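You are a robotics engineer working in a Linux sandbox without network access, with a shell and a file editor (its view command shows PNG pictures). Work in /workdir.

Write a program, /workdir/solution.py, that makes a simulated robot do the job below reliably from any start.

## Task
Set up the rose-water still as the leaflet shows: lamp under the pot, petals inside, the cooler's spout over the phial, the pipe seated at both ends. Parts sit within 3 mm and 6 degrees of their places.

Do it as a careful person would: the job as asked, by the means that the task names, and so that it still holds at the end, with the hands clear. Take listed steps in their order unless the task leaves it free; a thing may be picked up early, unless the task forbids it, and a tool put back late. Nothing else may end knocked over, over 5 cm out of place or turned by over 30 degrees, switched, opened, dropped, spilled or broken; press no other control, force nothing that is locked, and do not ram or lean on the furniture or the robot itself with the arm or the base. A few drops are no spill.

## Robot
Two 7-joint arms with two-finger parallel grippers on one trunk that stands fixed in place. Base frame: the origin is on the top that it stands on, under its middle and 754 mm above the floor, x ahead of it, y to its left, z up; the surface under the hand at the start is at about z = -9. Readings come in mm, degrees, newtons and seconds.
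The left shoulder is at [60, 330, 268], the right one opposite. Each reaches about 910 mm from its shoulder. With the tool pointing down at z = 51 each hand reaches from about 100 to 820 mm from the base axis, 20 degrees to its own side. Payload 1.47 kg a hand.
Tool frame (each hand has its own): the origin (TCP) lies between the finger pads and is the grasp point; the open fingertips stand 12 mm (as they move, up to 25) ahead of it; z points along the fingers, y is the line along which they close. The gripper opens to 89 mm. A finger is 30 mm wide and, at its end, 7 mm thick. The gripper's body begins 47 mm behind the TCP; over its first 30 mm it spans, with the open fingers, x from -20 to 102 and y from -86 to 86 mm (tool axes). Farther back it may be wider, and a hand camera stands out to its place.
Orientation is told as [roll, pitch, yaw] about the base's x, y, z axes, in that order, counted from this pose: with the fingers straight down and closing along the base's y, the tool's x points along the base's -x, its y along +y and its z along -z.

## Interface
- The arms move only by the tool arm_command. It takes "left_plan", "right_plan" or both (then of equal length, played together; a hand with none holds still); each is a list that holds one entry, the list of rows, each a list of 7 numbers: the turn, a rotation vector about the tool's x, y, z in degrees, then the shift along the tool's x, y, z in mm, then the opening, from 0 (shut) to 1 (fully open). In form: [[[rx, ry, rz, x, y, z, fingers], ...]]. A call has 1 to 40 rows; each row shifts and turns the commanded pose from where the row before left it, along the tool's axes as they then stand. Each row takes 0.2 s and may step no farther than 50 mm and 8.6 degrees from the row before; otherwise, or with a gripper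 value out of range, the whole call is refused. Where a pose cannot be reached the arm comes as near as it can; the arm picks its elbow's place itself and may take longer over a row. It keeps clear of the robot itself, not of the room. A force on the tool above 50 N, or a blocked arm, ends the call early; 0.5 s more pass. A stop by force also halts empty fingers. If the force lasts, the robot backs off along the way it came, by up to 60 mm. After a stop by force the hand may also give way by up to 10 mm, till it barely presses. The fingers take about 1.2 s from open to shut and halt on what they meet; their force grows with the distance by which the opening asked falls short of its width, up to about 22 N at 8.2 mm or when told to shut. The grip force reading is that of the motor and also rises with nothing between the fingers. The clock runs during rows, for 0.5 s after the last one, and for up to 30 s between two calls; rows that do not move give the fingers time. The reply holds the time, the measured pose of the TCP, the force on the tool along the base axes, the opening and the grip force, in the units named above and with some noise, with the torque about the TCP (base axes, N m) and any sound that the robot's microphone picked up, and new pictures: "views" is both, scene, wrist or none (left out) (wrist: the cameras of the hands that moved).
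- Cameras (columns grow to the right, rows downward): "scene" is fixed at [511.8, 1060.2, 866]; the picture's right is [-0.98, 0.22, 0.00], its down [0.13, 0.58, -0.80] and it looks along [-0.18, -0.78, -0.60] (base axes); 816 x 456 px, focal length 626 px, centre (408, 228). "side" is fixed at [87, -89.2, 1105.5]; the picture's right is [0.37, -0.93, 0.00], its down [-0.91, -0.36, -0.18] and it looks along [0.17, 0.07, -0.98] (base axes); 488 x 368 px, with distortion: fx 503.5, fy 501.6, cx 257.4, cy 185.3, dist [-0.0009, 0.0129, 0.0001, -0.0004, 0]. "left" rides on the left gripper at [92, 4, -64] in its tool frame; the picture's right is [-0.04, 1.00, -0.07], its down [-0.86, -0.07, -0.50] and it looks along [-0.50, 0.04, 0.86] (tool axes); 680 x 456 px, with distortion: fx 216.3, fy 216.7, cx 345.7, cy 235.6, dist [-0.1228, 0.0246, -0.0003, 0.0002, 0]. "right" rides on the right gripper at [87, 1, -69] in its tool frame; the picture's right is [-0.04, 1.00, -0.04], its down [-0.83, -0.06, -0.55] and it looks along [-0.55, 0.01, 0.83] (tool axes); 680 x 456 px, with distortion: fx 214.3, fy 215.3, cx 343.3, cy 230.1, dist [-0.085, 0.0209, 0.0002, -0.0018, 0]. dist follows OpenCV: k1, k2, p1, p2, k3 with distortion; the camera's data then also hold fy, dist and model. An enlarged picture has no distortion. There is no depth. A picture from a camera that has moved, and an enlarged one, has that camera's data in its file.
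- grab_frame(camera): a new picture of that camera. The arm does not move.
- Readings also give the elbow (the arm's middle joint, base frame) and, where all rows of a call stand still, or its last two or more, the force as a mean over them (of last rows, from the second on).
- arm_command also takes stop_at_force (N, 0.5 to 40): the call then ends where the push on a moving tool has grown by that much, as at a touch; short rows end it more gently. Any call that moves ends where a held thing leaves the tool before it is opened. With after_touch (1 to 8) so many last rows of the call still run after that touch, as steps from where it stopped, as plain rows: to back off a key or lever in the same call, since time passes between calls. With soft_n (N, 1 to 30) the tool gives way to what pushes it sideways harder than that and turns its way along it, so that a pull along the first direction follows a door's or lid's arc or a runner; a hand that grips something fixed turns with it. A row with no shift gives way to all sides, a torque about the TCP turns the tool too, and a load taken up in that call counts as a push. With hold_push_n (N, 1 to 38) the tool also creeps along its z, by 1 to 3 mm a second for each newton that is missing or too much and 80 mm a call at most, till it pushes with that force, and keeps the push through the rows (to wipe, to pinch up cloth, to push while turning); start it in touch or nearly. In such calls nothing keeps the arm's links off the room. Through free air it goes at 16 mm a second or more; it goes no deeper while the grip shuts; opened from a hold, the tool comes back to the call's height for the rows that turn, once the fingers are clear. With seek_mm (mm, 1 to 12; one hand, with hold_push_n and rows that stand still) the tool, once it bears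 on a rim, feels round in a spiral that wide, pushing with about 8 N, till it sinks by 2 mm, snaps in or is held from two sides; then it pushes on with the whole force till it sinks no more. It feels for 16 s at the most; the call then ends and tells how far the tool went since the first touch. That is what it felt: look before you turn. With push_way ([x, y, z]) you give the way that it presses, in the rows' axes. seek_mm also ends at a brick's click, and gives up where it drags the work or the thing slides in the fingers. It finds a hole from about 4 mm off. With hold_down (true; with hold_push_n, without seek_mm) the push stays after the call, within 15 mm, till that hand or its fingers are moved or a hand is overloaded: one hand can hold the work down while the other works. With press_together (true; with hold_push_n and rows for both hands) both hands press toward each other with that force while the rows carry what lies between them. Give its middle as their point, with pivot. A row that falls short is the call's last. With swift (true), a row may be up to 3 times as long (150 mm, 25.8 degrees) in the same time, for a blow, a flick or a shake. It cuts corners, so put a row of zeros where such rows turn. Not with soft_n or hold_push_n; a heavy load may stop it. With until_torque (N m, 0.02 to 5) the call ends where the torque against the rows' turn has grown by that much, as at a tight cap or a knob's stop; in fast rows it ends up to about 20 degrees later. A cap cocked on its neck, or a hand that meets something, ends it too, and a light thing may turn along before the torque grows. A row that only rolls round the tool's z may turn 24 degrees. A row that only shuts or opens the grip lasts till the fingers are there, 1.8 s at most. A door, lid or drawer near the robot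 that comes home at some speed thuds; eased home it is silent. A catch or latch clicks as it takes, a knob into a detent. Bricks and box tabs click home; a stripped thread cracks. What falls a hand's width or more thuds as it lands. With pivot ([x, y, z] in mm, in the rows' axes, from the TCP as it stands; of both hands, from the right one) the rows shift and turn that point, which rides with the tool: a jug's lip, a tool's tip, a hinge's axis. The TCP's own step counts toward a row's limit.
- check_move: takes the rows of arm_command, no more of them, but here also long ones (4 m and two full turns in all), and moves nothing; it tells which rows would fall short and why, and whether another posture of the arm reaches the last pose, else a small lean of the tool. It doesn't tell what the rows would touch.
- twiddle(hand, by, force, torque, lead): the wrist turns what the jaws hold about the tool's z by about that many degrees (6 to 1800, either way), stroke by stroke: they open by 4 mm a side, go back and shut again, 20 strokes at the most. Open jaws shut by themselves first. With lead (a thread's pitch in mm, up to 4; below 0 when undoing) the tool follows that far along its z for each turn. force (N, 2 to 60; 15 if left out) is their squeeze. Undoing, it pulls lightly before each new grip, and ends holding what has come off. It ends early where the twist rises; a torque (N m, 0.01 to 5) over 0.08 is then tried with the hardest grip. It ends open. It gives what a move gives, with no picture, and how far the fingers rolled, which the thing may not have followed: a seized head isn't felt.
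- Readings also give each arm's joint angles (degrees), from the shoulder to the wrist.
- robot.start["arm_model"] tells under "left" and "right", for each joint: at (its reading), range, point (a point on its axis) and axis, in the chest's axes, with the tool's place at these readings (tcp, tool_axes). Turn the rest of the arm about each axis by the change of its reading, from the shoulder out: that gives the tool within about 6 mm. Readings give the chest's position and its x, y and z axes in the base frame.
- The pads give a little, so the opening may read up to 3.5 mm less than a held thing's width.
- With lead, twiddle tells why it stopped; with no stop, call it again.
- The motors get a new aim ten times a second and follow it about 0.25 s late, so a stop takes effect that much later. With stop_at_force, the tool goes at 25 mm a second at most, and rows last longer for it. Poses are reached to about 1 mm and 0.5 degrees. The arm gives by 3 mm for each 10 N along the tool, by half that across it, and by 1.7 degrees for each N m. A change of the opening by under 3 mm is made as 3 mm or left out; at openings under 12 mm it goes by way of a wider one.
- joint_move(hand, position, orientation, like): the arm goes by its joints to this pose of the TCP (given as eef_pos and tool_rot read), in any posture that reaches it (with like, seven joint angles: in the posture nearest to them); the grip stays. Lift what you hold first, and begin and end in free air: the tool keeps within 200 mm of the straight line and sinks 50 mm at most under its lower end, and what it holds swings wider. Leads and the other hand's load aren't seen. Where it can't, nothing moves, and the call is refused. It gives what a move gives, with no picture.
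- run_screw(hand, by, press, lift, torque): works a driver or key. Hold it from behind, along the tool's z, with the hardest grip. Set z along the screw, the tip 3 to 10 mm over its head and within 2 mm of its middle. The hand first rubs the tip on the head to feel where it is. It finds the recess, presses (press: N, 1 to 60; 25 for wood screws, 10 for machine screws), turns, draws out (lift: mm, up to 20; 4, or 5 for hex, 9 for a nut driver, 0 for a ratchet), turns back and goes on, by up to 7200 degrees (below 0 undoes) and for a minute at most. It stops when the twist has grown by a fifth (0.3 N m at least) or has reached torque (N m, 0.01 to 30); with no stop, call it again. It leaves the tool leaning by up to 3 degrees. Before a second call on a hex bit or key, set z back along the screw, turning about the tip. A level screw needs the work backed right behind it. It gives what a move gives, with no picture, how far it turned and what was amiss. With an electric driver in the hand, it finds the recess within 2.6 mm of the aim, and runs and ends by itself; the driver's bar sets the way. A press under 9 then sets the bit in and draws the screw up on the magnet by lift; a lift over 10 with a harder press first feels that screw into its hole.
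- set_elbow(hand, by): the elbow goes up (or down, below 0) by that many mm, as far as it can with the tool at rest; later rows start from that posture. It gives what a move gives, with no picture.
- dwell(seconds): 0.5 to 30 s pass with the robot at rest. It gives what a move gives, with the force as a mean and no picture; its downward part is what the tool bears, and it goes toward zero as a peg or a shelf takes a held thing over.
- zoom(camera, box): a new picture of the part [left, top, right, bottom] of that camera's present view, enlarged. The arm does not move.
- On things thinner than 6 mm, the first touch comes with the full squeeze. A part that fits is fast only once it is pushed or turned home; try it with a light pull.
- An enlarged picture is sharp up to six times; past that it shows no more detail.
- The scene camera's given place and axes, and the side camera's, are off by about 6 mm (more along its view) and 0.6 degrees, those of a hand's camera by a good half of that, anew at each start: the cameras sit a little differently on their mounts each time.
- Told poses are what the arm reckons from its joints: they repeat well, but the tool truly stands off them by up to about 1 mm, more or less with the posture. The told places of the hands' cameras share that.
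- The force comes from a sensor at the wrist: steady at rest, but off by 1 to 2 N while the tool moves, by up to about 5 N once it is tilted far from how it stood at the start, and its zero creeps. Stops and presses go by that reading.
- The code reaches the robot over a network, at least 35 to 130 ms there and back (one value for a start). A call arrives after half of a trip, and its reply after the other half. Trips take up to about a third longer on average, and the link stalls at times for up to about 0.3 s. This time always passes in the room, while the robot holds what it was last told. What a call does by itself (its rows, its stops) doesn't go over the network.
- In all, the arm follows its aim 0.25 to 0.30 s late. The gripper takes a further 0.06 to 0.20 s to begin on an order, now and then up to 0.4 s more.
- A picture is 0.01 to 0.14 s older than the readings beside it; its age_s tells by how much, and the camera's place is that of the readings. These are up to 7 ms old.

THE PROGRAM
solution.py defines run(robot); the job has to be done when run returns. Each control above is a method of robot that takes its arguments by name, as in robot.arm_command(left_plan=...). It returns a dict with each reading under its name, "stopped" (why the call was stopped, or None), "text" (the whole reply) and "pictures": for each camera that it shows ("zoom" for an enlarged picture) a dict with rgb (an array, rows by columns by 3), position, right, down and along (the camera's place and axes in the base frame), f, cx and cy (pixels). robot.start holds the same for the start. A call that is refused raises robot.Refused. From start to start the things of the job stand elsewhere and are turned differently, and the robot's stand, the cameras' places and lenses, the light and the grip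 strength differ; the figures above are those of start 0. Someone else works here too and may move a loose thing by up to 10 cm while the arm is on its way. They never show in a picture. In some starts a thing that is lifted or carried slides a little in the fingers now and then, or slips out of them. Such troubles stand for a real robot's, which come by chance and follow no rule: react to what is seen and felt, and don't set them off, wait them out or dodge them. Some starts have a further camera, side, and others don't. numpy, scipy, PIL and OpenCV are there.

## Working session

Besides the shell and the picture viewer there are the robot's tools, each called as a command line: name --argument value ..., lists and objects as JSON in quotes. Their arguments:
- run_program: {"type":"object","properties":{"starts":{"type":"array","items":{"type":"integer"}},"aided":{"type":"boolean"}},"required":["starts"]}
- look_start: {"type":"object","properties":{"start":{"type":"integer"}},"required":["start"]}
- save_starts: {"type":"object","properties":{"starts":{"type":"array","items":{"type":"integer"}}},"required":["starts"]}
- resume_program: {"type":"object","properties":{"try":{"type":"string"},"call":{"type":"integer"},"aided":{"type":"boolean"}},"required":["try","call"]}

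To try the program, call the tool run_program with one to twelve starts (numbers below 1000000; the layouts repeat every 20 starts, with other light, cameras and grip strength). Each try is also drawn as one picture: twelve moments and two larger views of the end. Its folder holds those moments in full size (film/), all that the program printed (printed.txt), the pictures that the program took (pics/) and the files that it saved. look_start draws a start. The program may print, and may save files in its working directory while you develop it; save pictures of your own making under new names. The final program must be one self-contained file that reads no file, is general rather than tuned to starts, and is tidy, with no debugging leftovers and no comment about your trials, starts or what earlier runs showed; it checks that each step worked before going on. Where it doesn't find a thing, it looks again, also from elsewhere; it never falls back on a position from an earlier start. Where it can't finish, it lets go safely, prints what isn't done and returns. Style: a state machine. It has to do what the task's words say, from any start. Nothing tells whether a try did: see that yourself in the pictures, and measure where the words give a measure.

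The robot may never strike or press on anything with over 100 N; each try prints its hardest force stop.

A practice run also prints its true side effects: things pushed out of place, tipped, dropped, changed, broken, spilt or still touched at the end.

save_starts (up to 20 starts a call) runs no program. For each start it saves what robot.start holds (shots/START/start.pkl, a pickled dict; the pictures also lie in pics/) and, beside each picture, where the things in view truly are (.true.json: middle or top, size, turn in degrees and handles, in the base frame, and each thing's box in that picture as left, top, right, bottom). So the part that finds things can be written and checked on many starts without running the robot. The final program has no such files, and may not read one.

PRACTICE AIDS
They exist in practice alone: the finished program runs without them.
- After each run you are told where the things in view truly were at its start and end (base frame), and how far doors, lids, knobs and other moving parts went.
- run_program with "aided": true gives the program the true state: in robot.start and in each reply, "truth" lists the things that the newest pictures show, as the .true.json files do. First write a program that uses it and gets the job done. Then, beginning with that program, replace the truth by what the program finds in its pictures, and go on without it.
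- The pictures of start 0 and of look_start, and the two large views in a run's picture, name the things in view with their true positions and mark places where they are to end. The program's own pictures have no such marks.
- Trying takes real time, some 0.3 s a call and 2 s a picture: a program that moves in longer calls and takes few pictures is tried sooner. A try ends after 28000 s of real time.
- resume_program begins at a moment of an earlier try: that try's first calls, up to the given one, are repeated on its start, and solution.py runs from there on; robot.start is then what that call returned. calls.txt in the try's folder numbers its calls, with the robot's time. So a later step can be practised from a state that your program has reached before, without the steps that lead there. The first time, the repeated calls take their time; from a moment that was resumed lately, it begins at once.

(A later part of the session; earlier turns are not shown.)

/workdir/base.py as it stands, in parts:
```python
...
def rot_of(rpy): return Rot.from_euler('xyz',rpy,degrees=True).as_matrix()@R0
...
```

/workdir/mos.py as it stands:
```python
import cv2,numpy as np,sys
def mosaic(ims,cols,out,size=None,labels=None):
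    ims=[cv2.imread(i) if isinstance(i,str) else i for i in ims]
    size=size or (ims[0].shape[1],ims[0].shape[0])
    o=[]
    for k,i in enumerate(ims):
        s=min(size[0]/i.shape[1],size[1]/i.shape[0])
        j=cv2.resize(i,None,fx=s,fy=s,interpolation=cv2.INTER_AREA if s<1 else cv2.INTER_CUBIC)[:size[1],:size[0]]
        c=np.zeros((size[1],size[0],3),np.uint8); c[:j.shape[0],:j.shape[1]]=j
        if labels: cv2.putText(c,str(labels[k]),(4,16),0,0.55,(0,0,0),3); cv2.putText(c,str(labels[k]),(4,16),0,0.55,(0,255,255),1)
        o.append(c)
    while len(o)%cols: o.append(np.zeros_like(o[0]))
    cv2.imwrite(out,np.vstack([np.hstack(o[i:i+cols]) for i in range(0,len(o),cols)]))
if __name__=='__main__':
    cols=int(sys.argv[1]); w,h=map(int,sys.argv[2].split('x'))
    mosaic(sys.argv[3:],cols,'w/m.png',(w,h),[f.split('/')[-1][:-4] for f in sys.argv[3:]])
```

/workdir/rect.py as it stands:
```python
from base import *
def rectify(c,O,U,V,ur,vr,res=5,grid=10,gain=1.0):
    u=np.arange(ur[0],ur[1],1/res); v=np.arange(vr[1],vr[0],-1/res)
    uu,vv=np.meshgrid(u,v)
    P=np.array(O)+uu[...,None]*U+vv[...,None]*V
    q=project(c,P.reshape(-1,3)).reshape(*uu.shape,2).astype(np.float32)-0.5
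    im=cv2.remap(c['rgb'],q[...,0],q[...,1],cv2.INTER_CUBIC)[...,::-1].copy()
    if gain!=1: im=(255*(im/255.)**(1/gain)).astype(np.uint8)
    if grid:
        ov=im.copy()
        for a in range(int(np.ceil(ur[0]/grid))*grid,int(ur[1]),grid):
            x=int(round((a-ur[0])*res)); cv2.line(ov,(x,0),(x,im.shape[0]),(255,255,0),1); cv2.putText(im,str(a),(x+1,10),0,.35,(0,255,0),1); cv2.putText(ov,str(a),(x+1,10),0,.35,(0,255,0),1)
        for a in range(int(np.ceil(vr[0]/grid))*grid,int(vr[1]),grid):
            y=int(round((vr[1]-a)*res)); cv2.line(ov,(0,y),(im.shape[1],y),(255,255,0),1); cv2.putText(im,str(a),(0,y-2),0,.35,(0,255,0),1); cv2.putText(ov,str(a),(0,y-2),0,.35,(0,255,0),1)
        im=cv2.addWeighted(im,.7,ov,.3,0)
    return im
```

View /workdir/w/m.png

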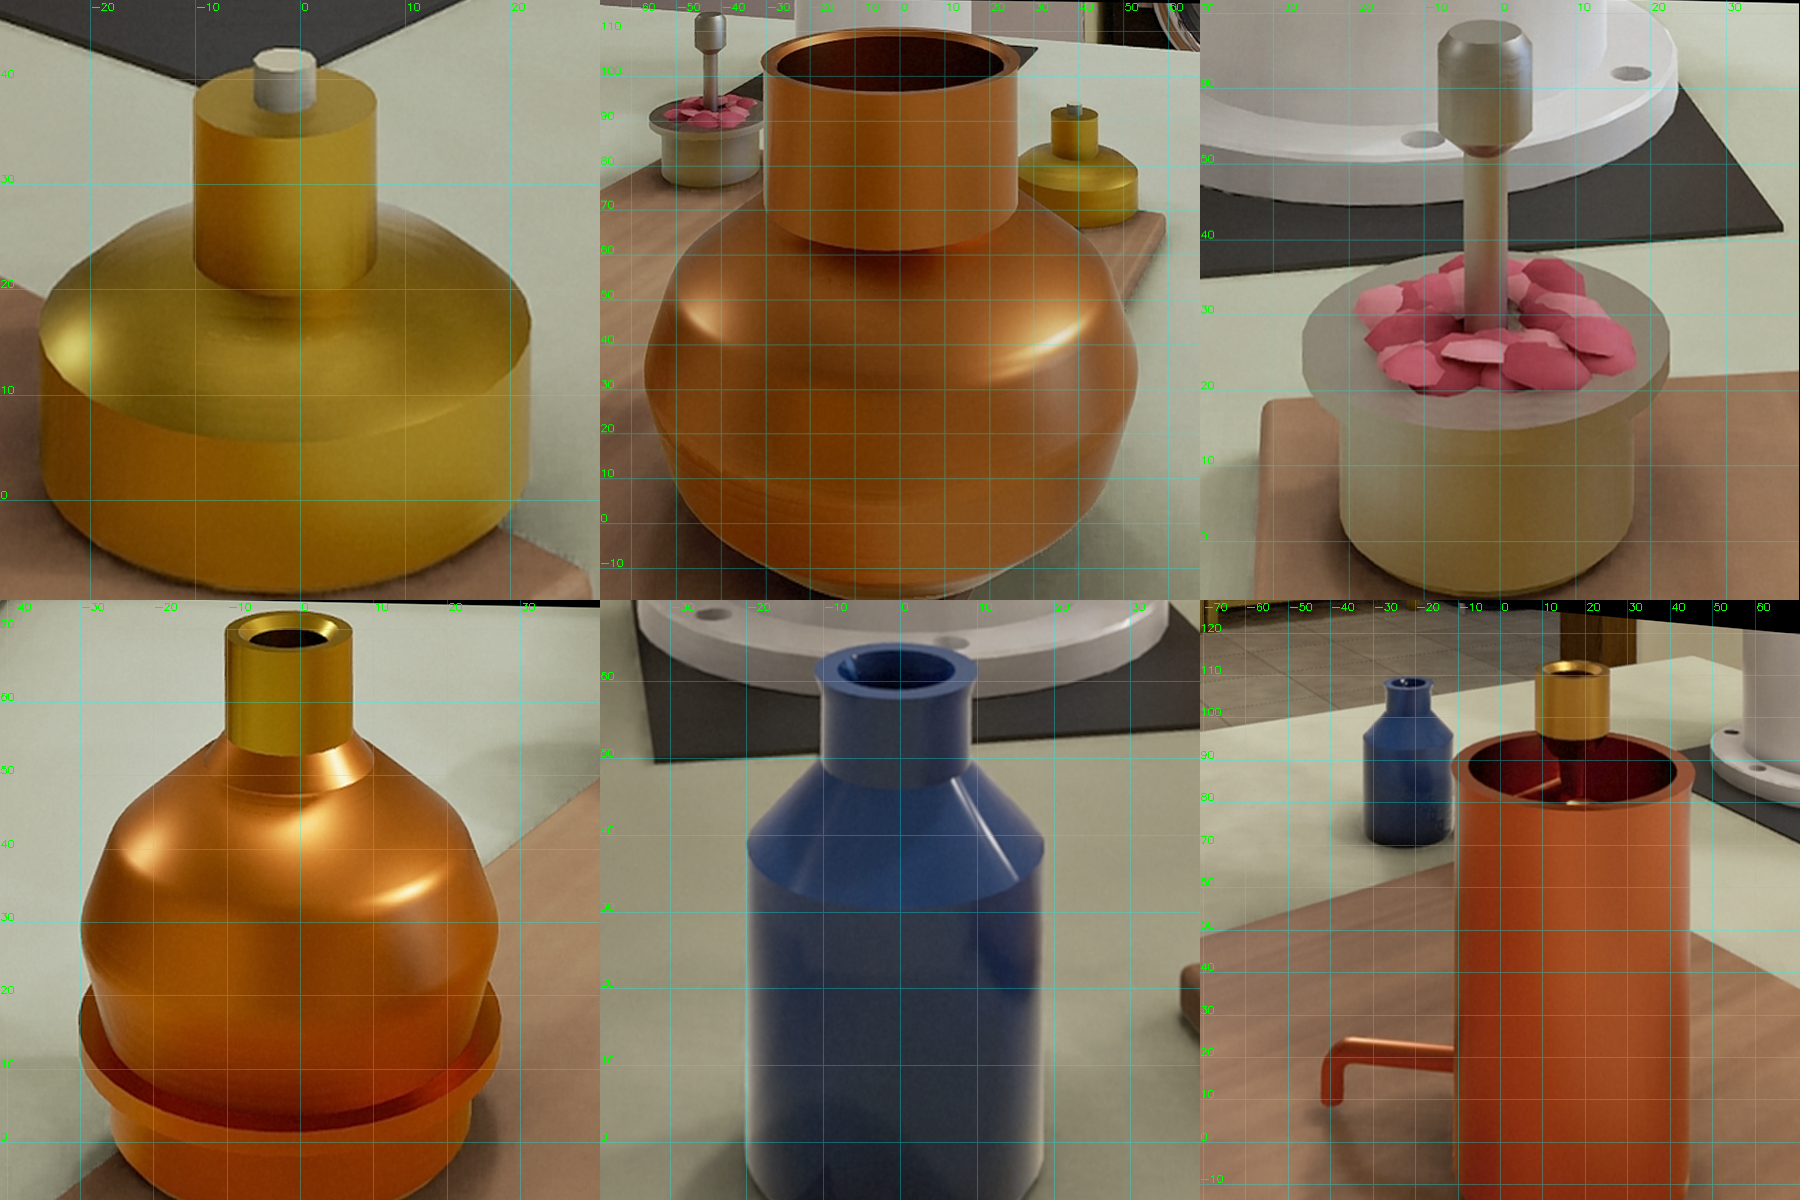

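View /workdir/w/m2.png

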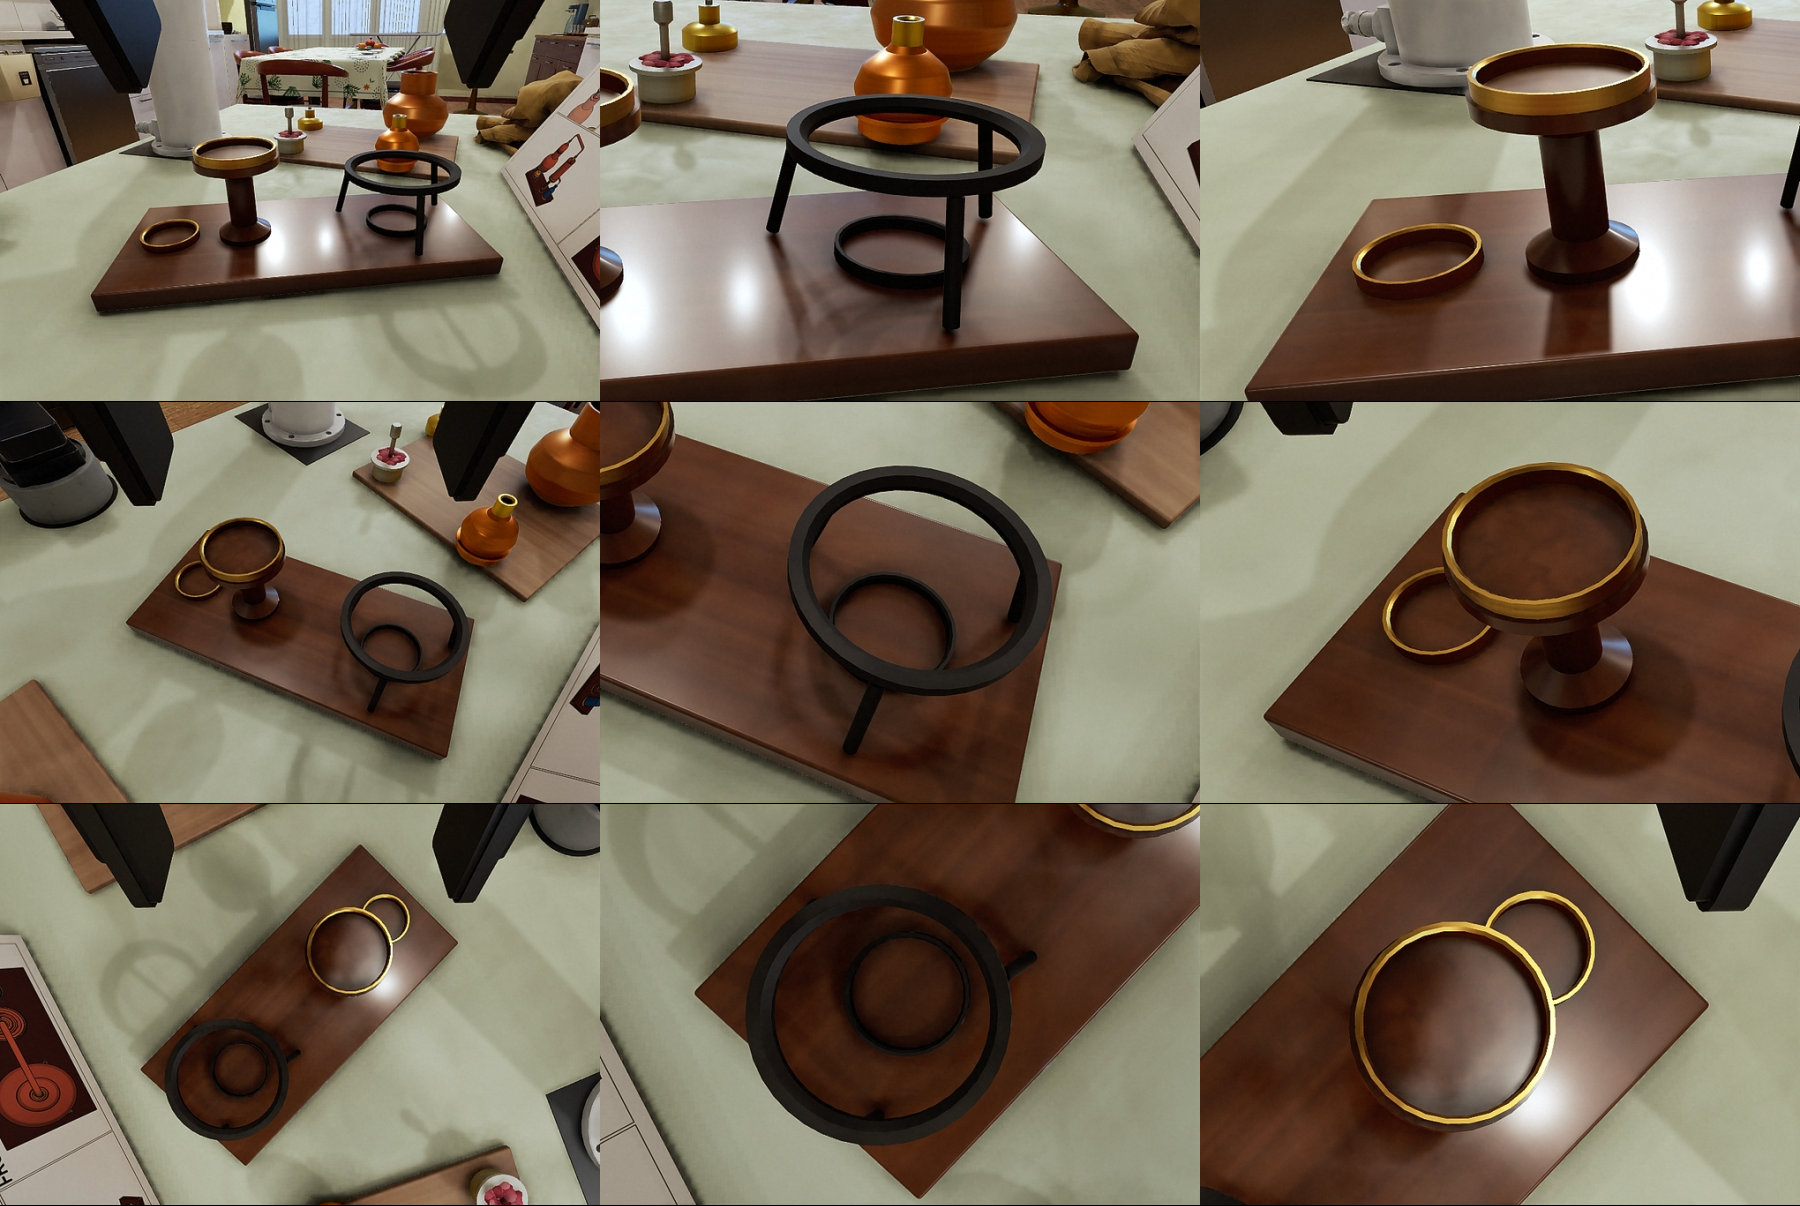

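```bash
cd /workdir && python3 -c "
from rect import *
from mos import *
D,T=pickle.load(open('runs/006_start11/views.pkl','rb'))
s=290/286
def fr(n):
    t=T[n]; O=np.array([*t['centre'][:2],t['foot_top_z'][0]]); a=np.radians(t['yaw'])
    return O,np.array([np.cos(a),np.sin(a),0])*s,np.array([-np.sin(a),np.cos(a),0])*s,np.array([0,0,s])
S=[d[4] for d in D if d[0]=='still stand']; O,X,Y,Z=fr('still stand')
ims=[rectify(S[1],O+[0,0,4.5],X,Z,(-150,0),(-10,100),res=6,gain=1.5),rectify(S[2],O+[0,0,4.5],X,Z,(0,150),(-10,100),res=6,gain=1.5)]
S=[d[4] for d in D if d[0]=='swan-neck pipe']; O,X,Y,Z=fr('swan-neck pipe')
ims+=[rectify(S[0],O,X,Z,(-80,80),(-20,90),res=5.6,gain=1.3)]
S=[d[4] for d in D if d[0]=='coil cooler']; O,X,Y,Z=fr('coil cooler')
ims+=[rectify(S[0],O-X*17.6,X,Z,(-80,80),(-5,115),res=5.5,gain=1.3)]
mosaic(ims,2,'w/m.png',(900,660))
"
```

```text
(no output)
```

View /workdir/w/m.png

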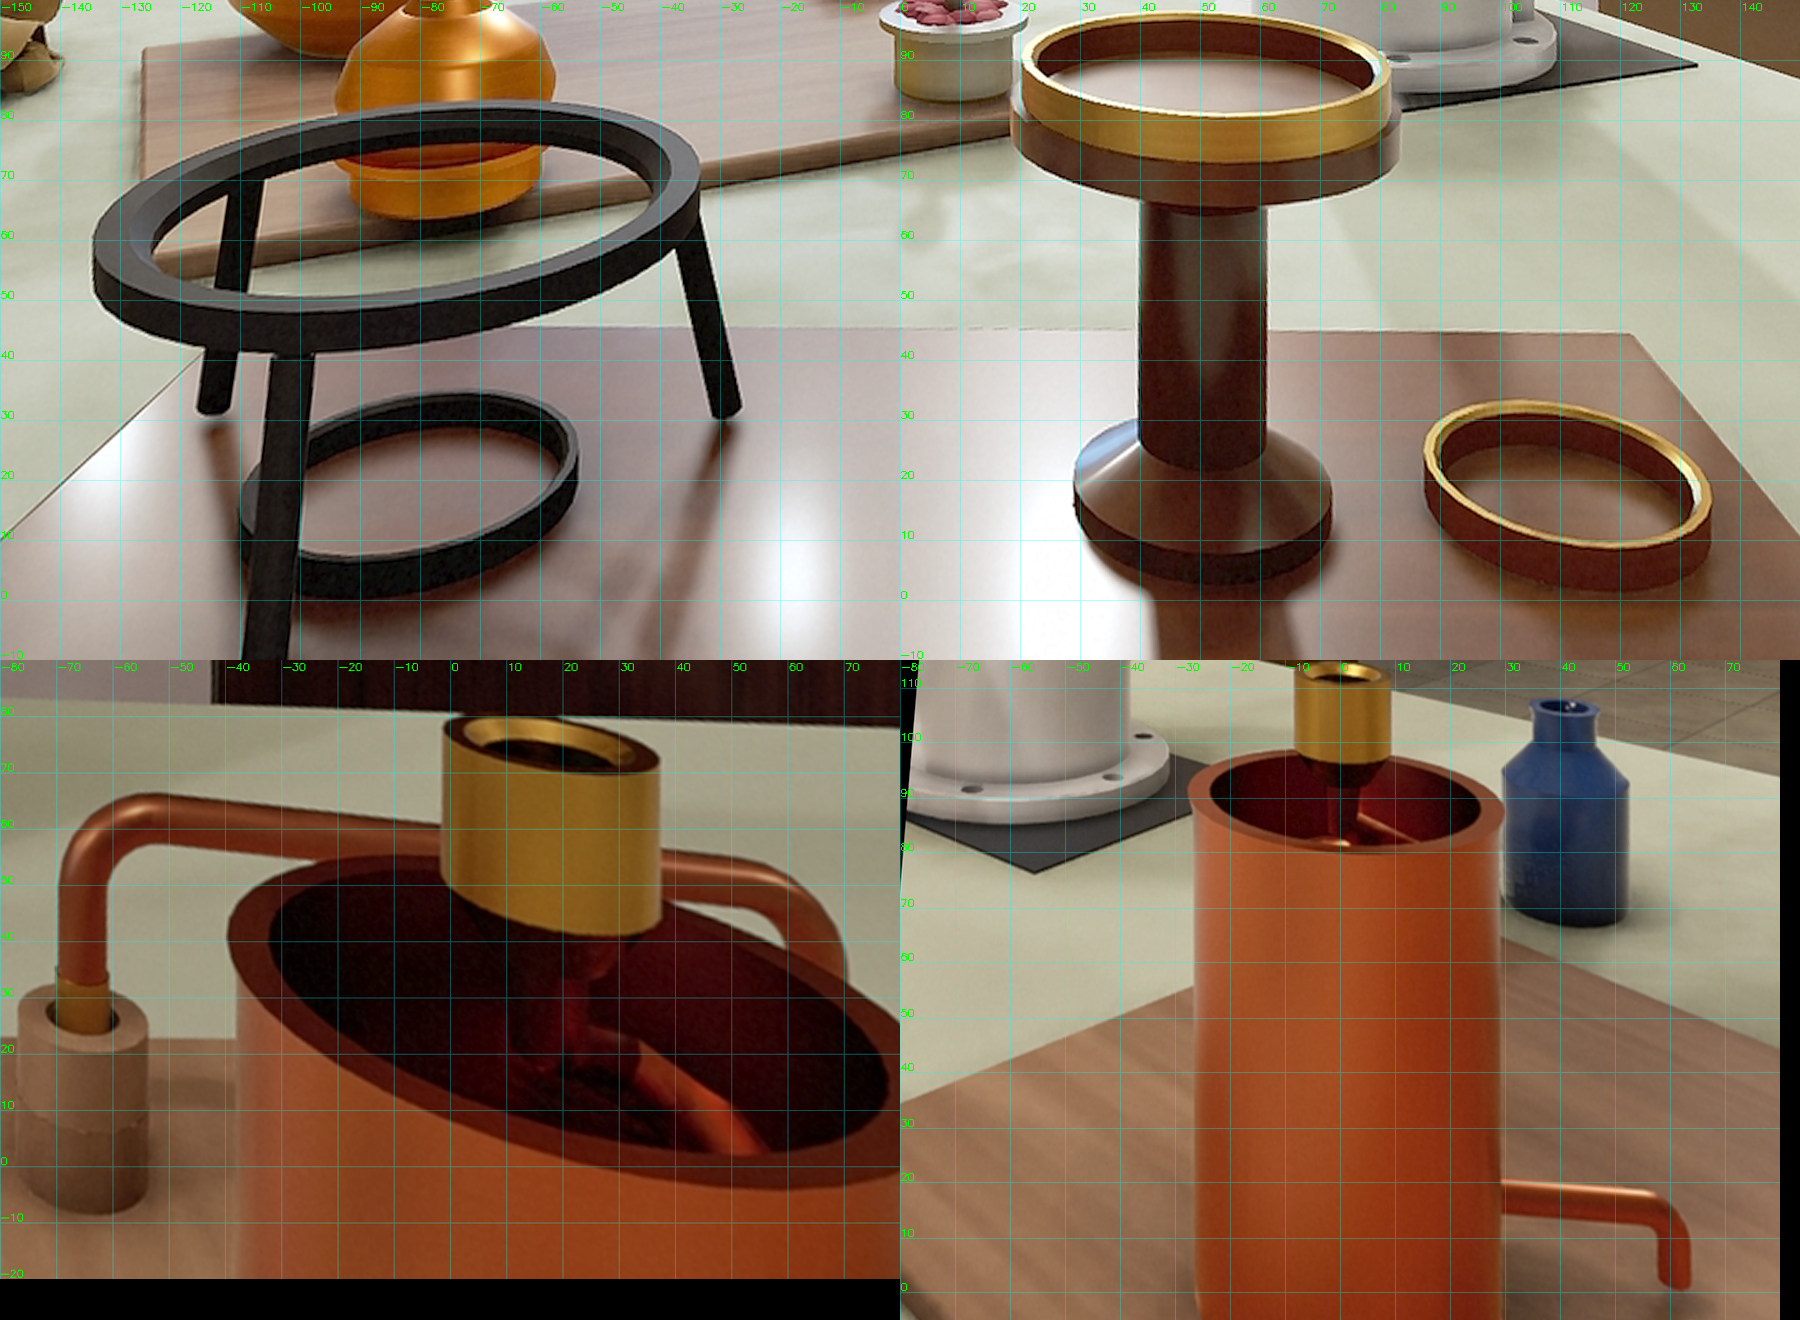

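```bash
cd /workdir && mkdir -p src && cat > src/a_geom.py <<'E'
import cv2
import numpy as np
from scipy.spatial.transform import Rotation

# ---------------------------------------------------------------- geometry

X, Y, Z = np.eye(3)
FINGERS_DOWN = np.diag([-1.0, 1.0, -1.0])


def unit(v):
    v = np.asarray(v, float)
    return v / np.maximum(np.linalg.norm(v, axis=-1, keepdims=True), 1e-12)


def norm(v):
    return np.linalg.norm(v, axis=-1)


def dot(a, b):
    return (a * b).sum(-1)


def wrap(degrees):
    return (degrees + 180) % 360 - 180


def heading(v):
    return np.degrees(np.arctan2(v[1], v[0]))


def angle_between(a, b):
    return np.degrees(np.arccos(np.clip(dot(unit(a), unit(b)), -1, 1)))


def turn(vector):
    """Rotation matrix of a rotation vector in degrees."""
    return Rotation.from_rotvec(np.array(vector, float), degrees=True).as_matrix()


def turn_vector(matrix):
    return Rotation.from_matrix(matrix).as_rotvec(degrees=True)


def turn_onto(a, b):
    """The shortest rotation that takes direction a to direction b."""
    axis = np.cross(a, b)
    return turn((unit(axis) if norm(axis) > 1e-9 else X) * angle_between(a, b))


def plane_turn(degrees, i, j):
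    a = np.radians(degrees)
    m = np.zeros(np.shape(a) + (3, 3))
    m[..., i, i] = m[..., j, j] = np.cos(a)
    m[..., j, i] = np.sin(a)
    m[..., i, j] = -m[..., j, i]
    m[..., 3 - i - j, 3 - i - j] = 1
    return m


def rz(degrees):
    return plane_turn(degrees, 0, 1)


def ry(degrees):
    return plane_turn(degrees, 2, 0)


class Pose:
    """A rigid placement: pose(points) maps own coordinates to the parent's."""

    def __init__(self, R=np.eye(3), t=(0, 0, 0)):
        self.R, self.t = np.array(R, float), np.array(t, float)

    def __call__(self, points):
        return np.asarray(points, float) @ self.R.T + self.t

    def __matmul__(self, other):
        return Pose(self.R @ other.R, self(other.t))

    @property
    def inv(self):
        return Pose(self.R.T, -self.t @ self.R)

    @property
    def tilt(self):
        return angle_between(self.R[:, 2], Z)

    def shifted(self, by):
        return Pose(self.R, self.t + by)

    def turned(self, R, about):
        return Pose(R @ self.R, about + R @ (self.t - about))


E
cat > src/b_shape.py <<'E'
# ---------------------------------------------------------------- shapes

def behind_boxes(boxes, points, eye):
    """Which points are hidden from the eye by axis-parallel boxes (low, high)."""
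    hidden = np.zeros(len(points), bool)
    ray = eye - points
    ray = np.where(np.abs(ray) < 1e-9, 1e-9, ray)
    for low, high in boxes:
        a, b = (low - points) / ray, (high - points) / ray
        enter, leave = np.minimum(a, b).max(1), np.maximum(a, b).min(1)
        hidden |= (enter < leave) & (leave > 0) & (enter < 1)
    return hidden


class Shape:
    """A solid of turned pieces, tubes and boxes that knows which edges it shows to an eye."""

    def __init__(self, spacing):
        self.spacing = spacing
        self.cones = np.zeros((0, 11))    # origin, axis, r1, z1, r2, z2, weight
        self.edges = np.zeros((0, 14))    # point, tangent, two face normals, two weights
        self.boxes = []

    def add_edge(self, points, tangents, n1, n2, crease, weight):
        columns = [np.broadcast_to(c, (len(points), np.shape(c)[-1]))
                   for c in (points, tangents, n1, n2, [crease * weight, weight])]
        self.edges = np.vstack([self.edges, np.hstack(columns)])

    def lathe(self, profile, at=(0, 0, 0), axis=Z, weight=1.0):
        """The profile runs out, up and in as (radius, height, how well that crease shows)."""
        profile, at = np.array(profile, float), np.array(at, float)
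        u, v, axis = turn_onto(Z, axis).T
        steps = unit(np.diff(profile[:, :2], axis=0))
        normals = np.c_[steps[:, 1], -steps[:, 0]]
        self.cones = np.vstack([self.cones] + [np.r_[at, axis, a[:2], b[:2], weight]
                                               for a, b in zip(profile, profile[1:])])
        for (r, z, crease), n1, n2 in zip(profile[1:], normals, normals[1:]):
            count = max(12, int(2 * np.pi * r / self.spacing))
            a = (np.arange(count)[:, None] + 0.5) * 2 * np.pi / count
            out = np.cos(a) * u + np.sin(a) * v
            self.add_edge(at + r * out + z * axis, np.cross(axis, out),
                          n1[0] * out + n1[1] * axis, n2[0] * out + n2[1] * axis, crease, weight)
        return self

    def tube(self, path, radius, weight=1.0):
        path = np.array(path, float)
        for a, b in zip(path, path[1:]):
            self.lathe([(radius, 0, 0), (radius, norm(b - a), 0)], a, unit(b - a), weight)
        return self

    def line(self, a, b, n1, n2, crease=1.0, weight=1.0):
        a, b = np.array(a, float), np.array(b, float)
        count = int(norm(b - a) / self.spacing + 0.63)
        share = (np.arange(count)[:, None] + 0.5) / count
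        self.add_edge(a + share * (b - a), unit(b - a), n1, n2, crease, weight)
        return self

    def slab(self, length, width, height):
        half = np.array([length, width, 0]) / 2
        self.boxes.append((-half, half + height * Z))
        for out, along in ((X, Y), (-X, Y), (Y, X), (-Y, X)):
            a, b = (out - along) * half, (out + along) * half
            self.line(a + height * Z, b + height * Z, out, Z, crease=0.2)
            self.line(a, b, out, -Z, crease=0, weight=0.5)
        return self

    def hides(self, points, eye):
        origin, axis = self.cones[:, :3], self.cones[:, 3:6]
        r1, z1, r2, z2 = self.cones[:, 6:10].T
        dr, dz = r2 - r1, np.where(np.abs(z2 - z1) < 0.01, 0.01, z2 - z1)
        ray = points - eye
        eye_z, ray_z = dot(eye - origin, axis), ray @ axis.T
        r0, growth = r1 + dr / dz * (eye_z - z1), dr / dz * ray_z
        a = dot(ray, ray)[:, None] - ray_z ** 2 - growth ** 2
        b = ray @ (eye - origin).T - eye_z * ray_z - r0 * growth
        c = dot(eye - origin, eye - origin) - eye_z ** 2 - r0 ** 2
        hidden = behind_boxes(self.boxes, points, eye)
        with np.errstate(invalid="ignore", divide="ignore"):
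            root = np.sqrt(b * b - a * c)
            for t in ((-b - root) / a, (-b + root) / a):
                share = (eye_z + t * ray_z - z1) / dz
                hidden |= ((t > 0) & (t < 1) & (share >= 0) & (share <= 1)).any(1)
        return hidden

    def flanks(self, eye):
        """Where the sight lines graze the cones: points, tangents, normals and weights."""
        origin, axis = self.cones[:, :3], self.cones[:, 3:6]
        r1, z1, r2, z2, weight = self.cones[:, 6:].T
        length = np.hypot(r2 - r1, z2 - z1)
        nr, nz = (z2 - z1) / length, (r1 - r2) / length
        eye_z = dot(eye - origin, axis)
        side = eye - origin - eye_z[:, None] * axis
        cos = (nr * r1 + nz * (z1 - eye_z)) / (nr * norm(side) + 1e-12)
        counts = np.where(np.abs(cos) < 1, np.maximum(1, length / self.spacing + 0.63), 0).astype(int)
        i = np.repeat(np.arange(len(counts)), counts)
        share = (np.arange(len(i)) - (np.cumsum(counts) - counts)[i] + 0.5) / counts[i]
        sin = np.r_[np.sqrt(1 - cos[i] ** 2), -np.sqrt(1 - cos[i] ** 2)][:, None]
        i, share = np.r_[i, i], np.r_[share, share][:, None]
        out = cos[i, None] * unit(side)[i] + sin * np.cross(axis, unit(side))[i]
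        a = origin[i] + r1[i, None] * out + z1[i, None] * axis[i]
        b = origin[i] + r2[i, None] * out + z2[i, None] * axis[i]
        return a + share * (b - a), unit(b - a), nr[i, None] * out + nz[i, None] * axis[i], weight[i]

    def outline(self, eye, most):
        """Up to so many points on the visible edges, with their tangents and weights."""
        point, tangent, n1, n2 = (self.edges[:, k:k + 3] for k in (0, 3, 6, 9))
        faces = (dot(eye - point, n1) > 0).astype(int) + (dot(eye - point, n2) > 0)
        weight = np.choose(faces, [0, self.edges[:, 13], self.edges[:, 12]])
        point, tangent, normal, weight = (np.concatenate(pair) for pair in zip(
            (point, tangent, unit(n1 + n2), weight), self.flanks(eye)))
        keep = np.flatnonzero(weight > 0)
        keep = keep[~self.hides(point[keep] + 0.15 * normal[keep], eye)]
        if len(keep) > most:
            keep = keep[np.linspace(0, len(keep) - 1, most).astype(int)]
        return point[keep], tangent[keep], weight[keep]


E
cat > src/d_view.py <<'E'
# ---------------------------------------------------------------- pictures and edge fitting

def tip_reach(width):
    """How far the fingertips stand ahead of the TCP at this opening (parallelogram linkage)."""
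    return np.sqrt(55.0 ** 2 - (width / 2 - 9) ** 2) - 30.0


def gripper_blinds(width):
    """Boxes in the tool frame that cover what the hand's own camera cannot see past."""
    y, tip = width / 2, tip_reach(width)
    finger = [((-15.8, y - 0.5, tip - 40), (15.8, y + 8, tip + 0.8)),
              ((-11, y + 6, tip - 42), (11, y + 15, tip - 8)),
              ((-15, y + 2, tip - 54), (15, y + 21, tip - 37)),
              ((-15, 13, -60), (15, y + 19, tip - 46)),
              ((-9, y + 15, tip - 90), (9, y + 54, tip - 44))]
    boxes = [(np.array(low), np.array(high)) for low, high in finger]
    boxes += [(low * (1, 0, 1) - high * Y, high * (1, 0, 1) - low * Y) for low, high in boxes]
    return boxes + [(np.array([-27, -54, -200]), np.array([27, 54, -45]))]


class View:
    """A picture with its lens, the camera's pose and the hand that carried the camera."""

    def __init__(self, picture, camera, tool=None, width=0.0):
        self.rgb = np.ascontiguousarray(picture["rgb"], np.uint8)
        self.camera, self.tool, self.width = camera, tool, width
        self.focal = np.array([picture["f"], picture.get("fy", picture["f"])], float)
        self.centre = np.array([picture["cx"], picture["cy"]], float) - 0.5
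        self.dist = picture.get("dist")
        self.size = np.array(self.rgb.shape[1::-1])
        tones = np.sqrt(cv2.GaussianBlur(self.rgb.astype(np.float32), (0, 0), 0.9) + 6)
        self.slopes = [cv2.Sobel(tones, cv2.CV_32F, *order, scale=1 / 8) for order in ((1, 0), (0, 1))]
        self.grain = float(np.quantile(norm(self.slopes[0][::3, ::3]), 0.4))

    def pixels(self, local):
        """Pixel positions of points given in the camera's own axes."""
        p = local[..., :2] / np.maximum(local[..., 2:], 1.0)
        if self.dist is not None:
            k1, k2, p1, p2, k3 = self.dist
            r2 = dot(p, p)[..., None]
            p = p * (1 + r2 * (k1 + r2 * (k2 + r2 * k3)) + 2 * dot(p, (p2, p1))[..., None]) + r2 * (p2, p1)
        return p * self.focal + self.centre

    def project(self, points):
        return self.pixels(self.camera.inv(points))

    def shows(self, points):
        """Which points lie in the picture and are not behind the hand's own gripper."""
        p = self.project(points)
        shown = ((p > 2) & (p < self.size - 3)).all(-1) & (self.camera.inv(points)[:, 2] > 20)
        if self.tool is not None:
            back = self.tool.inv
            shown &= ~behind_boxes(gripper_blinds(self.width), back(points), back(self.camera.t))
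        return shown

    def edge_strength(self, across, along):
        """0 to 1: how clearly colour slopes across and along a direction make an edge."""
        excess = np.maximum(across - 1.5 * along - 1.2 * self.grain, 0)
        return excess / (excess + 0.05 + self.grain)

    def edges_near(self, pixels, normals, reach, most=10):
        """The clearest edges that cross each normal: their offsets in pixels and strengths."""
        offsets = np.arange(-reach, reach + 1)
        grid = (pixels[:, None] + offsets[:, None] * normals[:, None]).astype(np.float32)
        gx, gy = (cv2.remap(s, grid, None, cv2.INTER_LINEAR) for s in self.slopes)
        nx, ny = normals.T.astype(np.float32)[..., None, None]
        across, along = norm(gx * nx + gy * ny), norm(gy * nx - gx * ny)
        before, here, after = across[:, :-2], across[:, 1:-1], across[:, 2:]
        strength = self.edge_strength(here, along[:, 1:-1]) * ((here > before) & (here >= after))
        peak = offsets[1:-1] + np.clip((after - before) / np.maximum(4 * here - 2 * before - 2 * after, 1e-6), -1, 1)
        best = np.argsort(-strength, axis=1)[:, :most]
        return np.take_along_axis(peak, best, 1), np.take_along_axis(strength, best, 1)


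class Sighting:
    """A shape in a view. place(x) gives its pose in the camera's axes and its scale for unknowns x."""

    def __init__(self, view, shape, place, shown, most=360):
        self.view, self.shape, self.place, self.shown, self.most = view, shape, place, shown, most

    def measure(self, x, spread, reach):
        """How each outline point moves with x, and which edges lie near it, all in mm."""
        pose, scale = self.place(x * spread)
        points, tangents, weights = self.shape.outline(pose.inv.t / scale, self.most)
        keep = self.shown(self.view.camera(pose(points * scale)))
        points, tangents, weights = points[keep], tangents[keep], weights[keep]
        if len(points) < 4:
            return None
        local = pose(points * scale)
        pixels = self.view.pixels(local)
        normals = unit(self.view.pixels(pose((points + 0.2 * tangents) * scale)) - pixels)[:, ::-1] * (1, -1)
        mm = np.median(local[:, 2]) / self.view.focal[0]
        slopes = []
        for step in np.eye(len(x)) * 0.02:
            moved, moved_scale = self.place((x + step) * spread)
            slopes.append(dot(self.view.pixels(moved(points * moved_scale)) - pixels, normals) * mm / 0.02)
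        offsets, strengths = self.view.edges_near(pixels, normals, int(np.clip(reach / mm, 6, 110)))
        return np.array(slopes).T, offsets * mm, strengths, weights, np.full(len(points), mm)


def fit(sightings, spread, reach, starts=48):
    """Unknowns x (each about 0 +- spread) that lay the outlines on edges, and the share that match."""
    spread = np.array(spread, float)
    x, quality = np.zeros(len(spread)), 0.0
    random = np.random.default_rng(0)
    for reach, count in ((reach, starts), (min(reach, 3.0), starts // 3), (1.5, 1)):
        found = [m for m in (s.measure(x, spread, reach) for s in sightings) if m]
        if not found:
            return x * spread, 0.0
        slopes, offsets, strengths, weights, mm = (np.concatenate(c).astype(np.float32) for c in zip(*found))
        outer = (slopes[:, :, None] * slopes[:, None, :]).reshape(len(slopes), -1)
        scatter = np.linalg.inv(np.eye(len(x)) + slopes.T @ slopes / len(slopes) * len(x) / (0.5 * reach) ** 2)
        steps = random.standard_normal((max(count, 1), len(x))) @ np.linalg.cholesky(scatter).T
        steps[0] = 0
        for blur in np.geomspace(max(reach / 5, 0.35), 0.2, 9):
            width = np.maximum(blur, 0.9 * mm).astype(np.float32)
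            gaps = offsets - (steps.astype(np.float32) @ slopes.T)[..., None]
            match = strengths * np.exp(np.maximum(-0.5 * (gaps / width[:, None]) ** 2, -30))
            target = offsets[np.arange(len(offsets)), match.argmax(-1)]
            match = match.max(-1)
            merit = 0.15 * match @ weights - 0.5 * dot(x + steps, x + steps)
            pull = 0.15 * match * weights / width ** 2
            normal = (pull @ outer).reshape(-1, len(x), len(x)) + np.eye(len(x))
            steps = np.linalg.solve(normal, ((pull * target) @ slopes - x)[..., None])[..., 0]
        best = merit.argmax()
        x = x + steps[best]
        close = (np.abs(gaps[best]) < np.maximum(0.5, 1.1 * mm)[:, None]) & (strengths > 0.2)
        quality = float(close.any(-1) @ weights / max(weights.sum(), 25.0))
    return x * spread, quality


E
cat > dims.py <<'E'
import json,os
exec(open('src/a_geom.py').read()); exec(open('src/b_shape.py').read()); exec(open('src/d_view.py').read())
D0=dict(
lamp=dict(r=23,r0=23,z1=11.5,r2=17,z2=16.5,rn=8.6,z3=19,z4=33.2,rw=3,z5=37.3),
pot=dict(r0=28,r1=46,z1=13,r2=53.4,z2=32,r3=47,z3=52,rn=28.3,z4=67,z5=97,rt=28.8,z6=99.3,ri=25.3),
basket=dict(r0=18.3,r=19.3,z1=19.8,rf=23.9,z2=22.2,rs=2.9,z3=47,rk=6.2,z4=49.5,z5=61,rt=4.5,z6=63),
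dome=dict(r0=23,r=24.2,z1=8.5,rf=28.3,z2=12,r3=23,z3=14,r4=28.3,z4=26,r5=23,z5=40,r6=11.5,z6=47.5,rn=8.6,z7=52,z8=65,rc=6.7,ri=5.2,z9=63.3),
phial=dict(r0=18.4,r=19.2,z1=39,rn=9.7,z2=50,z3=59,rt=10.6,z4=62,ri=7.6),
cooler=dict(r0=26.8,r=27.6,z1=86,rt=28,z2=89,ri=24.5,rn=8.6,z3=98,z4=112.6,rc=6.7,rj=5.2,z5=110.8,za=17.3,xb=55.5,zb=15,xc=59,zc=13.3,xd=60.3,zd=9.5,ze=1,rs=2.9),
pipe=dict(x=64.3,r=4.2,rb=4.6,za=12,z1=34,z2=22,a0=48,a1x=-62.6,a1z=55.5,a2x=-58.5,a2z=60.7,a3x=-52,a3z=62.5,b3x=52,b3z=50.5,b2x=58.5,b2z=47.5,b1x=62.6,b1z=42,b0=35),
stand=dict(L=286,W=130,H=15,xt=-81,ro=47.5,z0=61,z1=68,rc=42,ri=38.5,z2=65,lo=26.8,li=24.3,lz=20.5,xp=49.5,fr=21,fz=20,sr=10.7,sz=26.5,dz=75.5,dr=32.3,dt=83,po=30.8,pz=90.5,pc=29.6,pi=28.4,xf=110,fo=22.8,fi=20.3,fc=21.5,fh=22.6,g0=55,g1=44,gr=2.8,ga=30))
def build(n,d):
    globals().update({'_'+k:v for k,v in d.items()})
    if n=='lamp': return Shape(1.2).lathe([(0,0,0),(_r0,0,1),(_r,_z1,.6),(_r2,_z2,0),(_rn,_z3,.3),(_rn,_z4,.8),(_rw,_z4,.6),(_rw,_z5,.3),(0,_z5,0)])
    if n=='pot': return Shape(2).lathe([(0,0,0),(_r0,0,.5),(_r1,_z1,0),(_r2,_z2,0),(_r3,_z3,0),(_rn,_z4,.4),(_rn,_z5,0),(_rt,_z6,.6),(_ri,_z6,1),(_ri,70,0),(0,70,0)])
    if n=='basket': return Shape(1.2).lathe([(0,0,0),(_r0,0,.5),(_r,1.5,0),(_r,_z1,.3),(_rf,_z1,.5),(_rf,_z2,.5),(_rs,_z2,0),(_rs,_z3,0),(_rk,_z4,0),(_rk,_z5,0),(_rt,_z6,.4),(0,_z6,0)])
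    if n=='dome': return Shape(1.3).lathe([(0,0,0),(_r0,0,.5),(_r,1.5,0),(_r,_z1,.3),(_rf,_z1,.5),(_rf,_z2,.6),(_r3,_z3,.2),(_r4,_z4,0),(_r5,_z5,0),(_r6,_z6,.3),(_rn,_z7,.6),(_rn,_z8,.7),(_rc,_z8,.4),(_ri,_z9,1),(_ri,52,0),(0,52,0)])
    if n=='phial': return Shape(1.2).lathe([(0,0,0),(_r0,0,.5),(_r,1.5,0),(_r,_z1,.5),(_rn,_z2,.3),(_rn,_z3,0),(_rt,_z4,.6),(_ri,_z4,.8),(_ri,45,0),(0,45,0)])
    if n=='cooler': return Shape(1.6).lathe([(0,0,0),(_r0,0,.5),(_r,1.5,0),(_r,_z1,0),(_rt,_z2,.5),(_ri,_z2,1),(_ri,60,0),(0,60,0)]).lathe([(0,_z3,0),(_rn,_z3,.5),(_rn,_z4,.7),(_rc,_z4,.4),(_rj,_z5,1),(_rj,100,0),(0,100,0)]).tube([(27,0,_za),(_xb,0,_zb),(_xc,0,_zc),(_xd,0,_zd),(_xd,0,_ze)],_rs)
    if n=='pipe': return Shape(1.5).tube([(-_x,0,_z1),(-_x,0,_a0),(_a1x,0,_a1z),(_a2x,0,_a2z),(_a3x,0,_a3z),(_b3x,0,_b3z),(_b2x,0,_b2z),(_b1x,0,_b1z),(_x,0,_b0),(_x,0,_z2)],_r).lathe([(_rb,27,0),(_rb,_z1,1),(0,_z1,0)],(-_x,0,0)).lathe([(_rb,15,0),(_rb,_z2,1),(0,_z2,0)],(_x,0,0))
    if n=='stand':
        S=Shape(2.5).slab(_L,_W,_H)
        S.lathe([(43,_z0,0),(_ro,_z0,.3),(_ro,_z1,.3),(_rc,_z1,.1),(_ri,_z2,.3),(_ri,_z0,.3),(43,_z0,0)],(_xt,0,0))
        S.lathe([(_lo+1,_H,0),(_lo,_H,.5),(_lo,_lz,.3),(_li,_lz,.3),(_li,_H,.5),(0,_H,0)],(_xt,0,0),weight=.7)
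        S.lathe([(0,_H,0),(_fr,_H,0),(_fr,_fz,.5),(_sr,_sz,.3),(_sr,_dz,0),(_dr,_dz,0),(_dr,_dt,.3),(_po,_dt,0)],(_xp,0,0),weight=.4)
        S.lathe([(_po+1,_dt,0),(_po,_dt,.4),(_po,_pz,1),(_pc,_pz,0),(_pi,_pz-1.5,1),(_pi,_dt,.4),(0,_dt,0)],(_xp,0,0))
        S.lathe([(_fo+1,_H,0),(_fo,_H,.2),(_fo,_fh,1),(_fc,_fh,0),(_fi,_fh-1.5,1),(_fi,_H,.3),(0,_H,0)],(_xf,0,0))
        for a in (_ga,_ga+120,_ga+240):
            o=rz(a)@X; S.tube([_xt*X+_g0*o+_H*Z,_xt*X+_g1*o+_z0*Z],_gr,weight=.6)
        return S
NAMES=dict(lamp='spirit lamp',pot='copper still pot',basket='petal basket',dome='onion dome',phial='blue phial',cooler='coil cooler',pipe='swan-neck pipe',stand='still stand')
def campose(z): return Pose(np.stack([z['right'],z['down'],z['along']],1),z['position'])
def draw(view,shape,pose,s,im=None,up=2,shown=None,col=None):
    if im is None: im=cv2.resize((255*(view.rgb[...,::-1]/255.)**.75).astype(np.uint8),None,fx=up,fy=up,interpolation=cv2.INTER_CUBIC)
    P,T,w=shape.outline(pose.inv(view.camera.t)/s,1500)
    W=pose(P*s); k=(shown or view.shows)(W)
    for p,ww in zip(view.project(W[k]),w[k]):
        cv2.circle(im,tuple(int(v) for v in ((p+.5)*up-.5)*16),20 if up>1 else 8,col or ((0,255,0) if ww>=.7 else (255,255,0)),-1,cv2.LINE_AA,4)
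    return im
E
cat > fitdims.py <<'E'
from dims import *
import pickle,sys,time
from mos import mosaic
from base import rot_of
runs=['runs/006_start5','runs/006_start11']
DD=json.load(open('dims.json')) if os.path.exists('dims.json') else D0
R_=[]
for r in runs:
    D,T=pickle.load(open(r+'/views.pkl','rb'))
    s=T['still stand']['size'][0]/286
    poses={}
    for n,N in NAMES.items():
        t=T[N]; P=Pose(rz(t['yaw']),[*t['centre'][:2],t['foot_top_z'][0]])
        if n=='cooler': P=P@Pose(t=[-17.7*s,0,0])
        poses[n]=P
    V=[]
    for N,h,el,az,z,p,rpy in D:
        n=[k for k in NAMES if NAMES[k]==N][0]
        V.append((n,h,View(z,campose(z),Pose(rot_of(rpy),p),88.9)))
    S={n:build(n,DD[n]) for n in NAMES}
    for h in('left','right'):
        t0=time.time()
        sg=[Sighting(v,S[n],(lambda x,v=v,n=n:((v.camera@Pose(turn(x[3:]),x[:3])).inv@poses[n],s)),v.shows,150) for n,hh,v in V if hh==h]
        x,q=fit(sg,[3,3,3,.4,.4,.4],10); print(r,h,x.round(2),q,time.time()-t0)
        for n,hh,v in V:
            if hh==h: v.camera=v.camera@Pose(turn(x[3:]),x[:3])
    R_.append((s,poses,V))
pickle.dump([(s,{n:(p.R,p.t) for n,p in poses.items()},[(n,h,dict(rgb=v.rgb,f=v.focal[0],cx=v.centre[0]+.5,cy=v.centre[1]+.5),(v.camera.R,v.camera.t),(v.tool.R,v.tool.t)) for n,h,v in V]) for s,poses,V in R_],open('w/cal.pkl','wb'))
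s,poses,V=R_[1]; ims=[]
for n in NAMES:
    vs=[v for m,h,v in V if m==n]
    if n=='stand': ims+=[draw(vs[i],S[n],poses[n],s) for i in (1,2)]
    else: ims.append(draw(vs[3 if n=='pipe' else 0],S[n],poses[n],s))
mosaic([i[::-1,::-1][:,200:-200].copy() for i in ims],3,'w/m.png',(600,570))
E
python3 fitdims.py
```

```text
runs/006_start5 left [-1.53  1.39 -8.17 -0.04  0.6  -0.13] 0.5408132672309875 0.3610963821411133
runs/006_start5 right [-1.11 -2.99 -1.62  0.13  0.09 -0.67] 0.5894756317138672 0.18942761421203613
runs/006_start11 left [-0.91 -1.74  3.67  0.51 -0.08  0.24] 0.5752906799316406 0.42094874382019043
runs/006_start11 right [ 0.61 -0.51  1.88 -0.07 -0.32 -0.29] 0.653748095035553 0.1558241844177246
```

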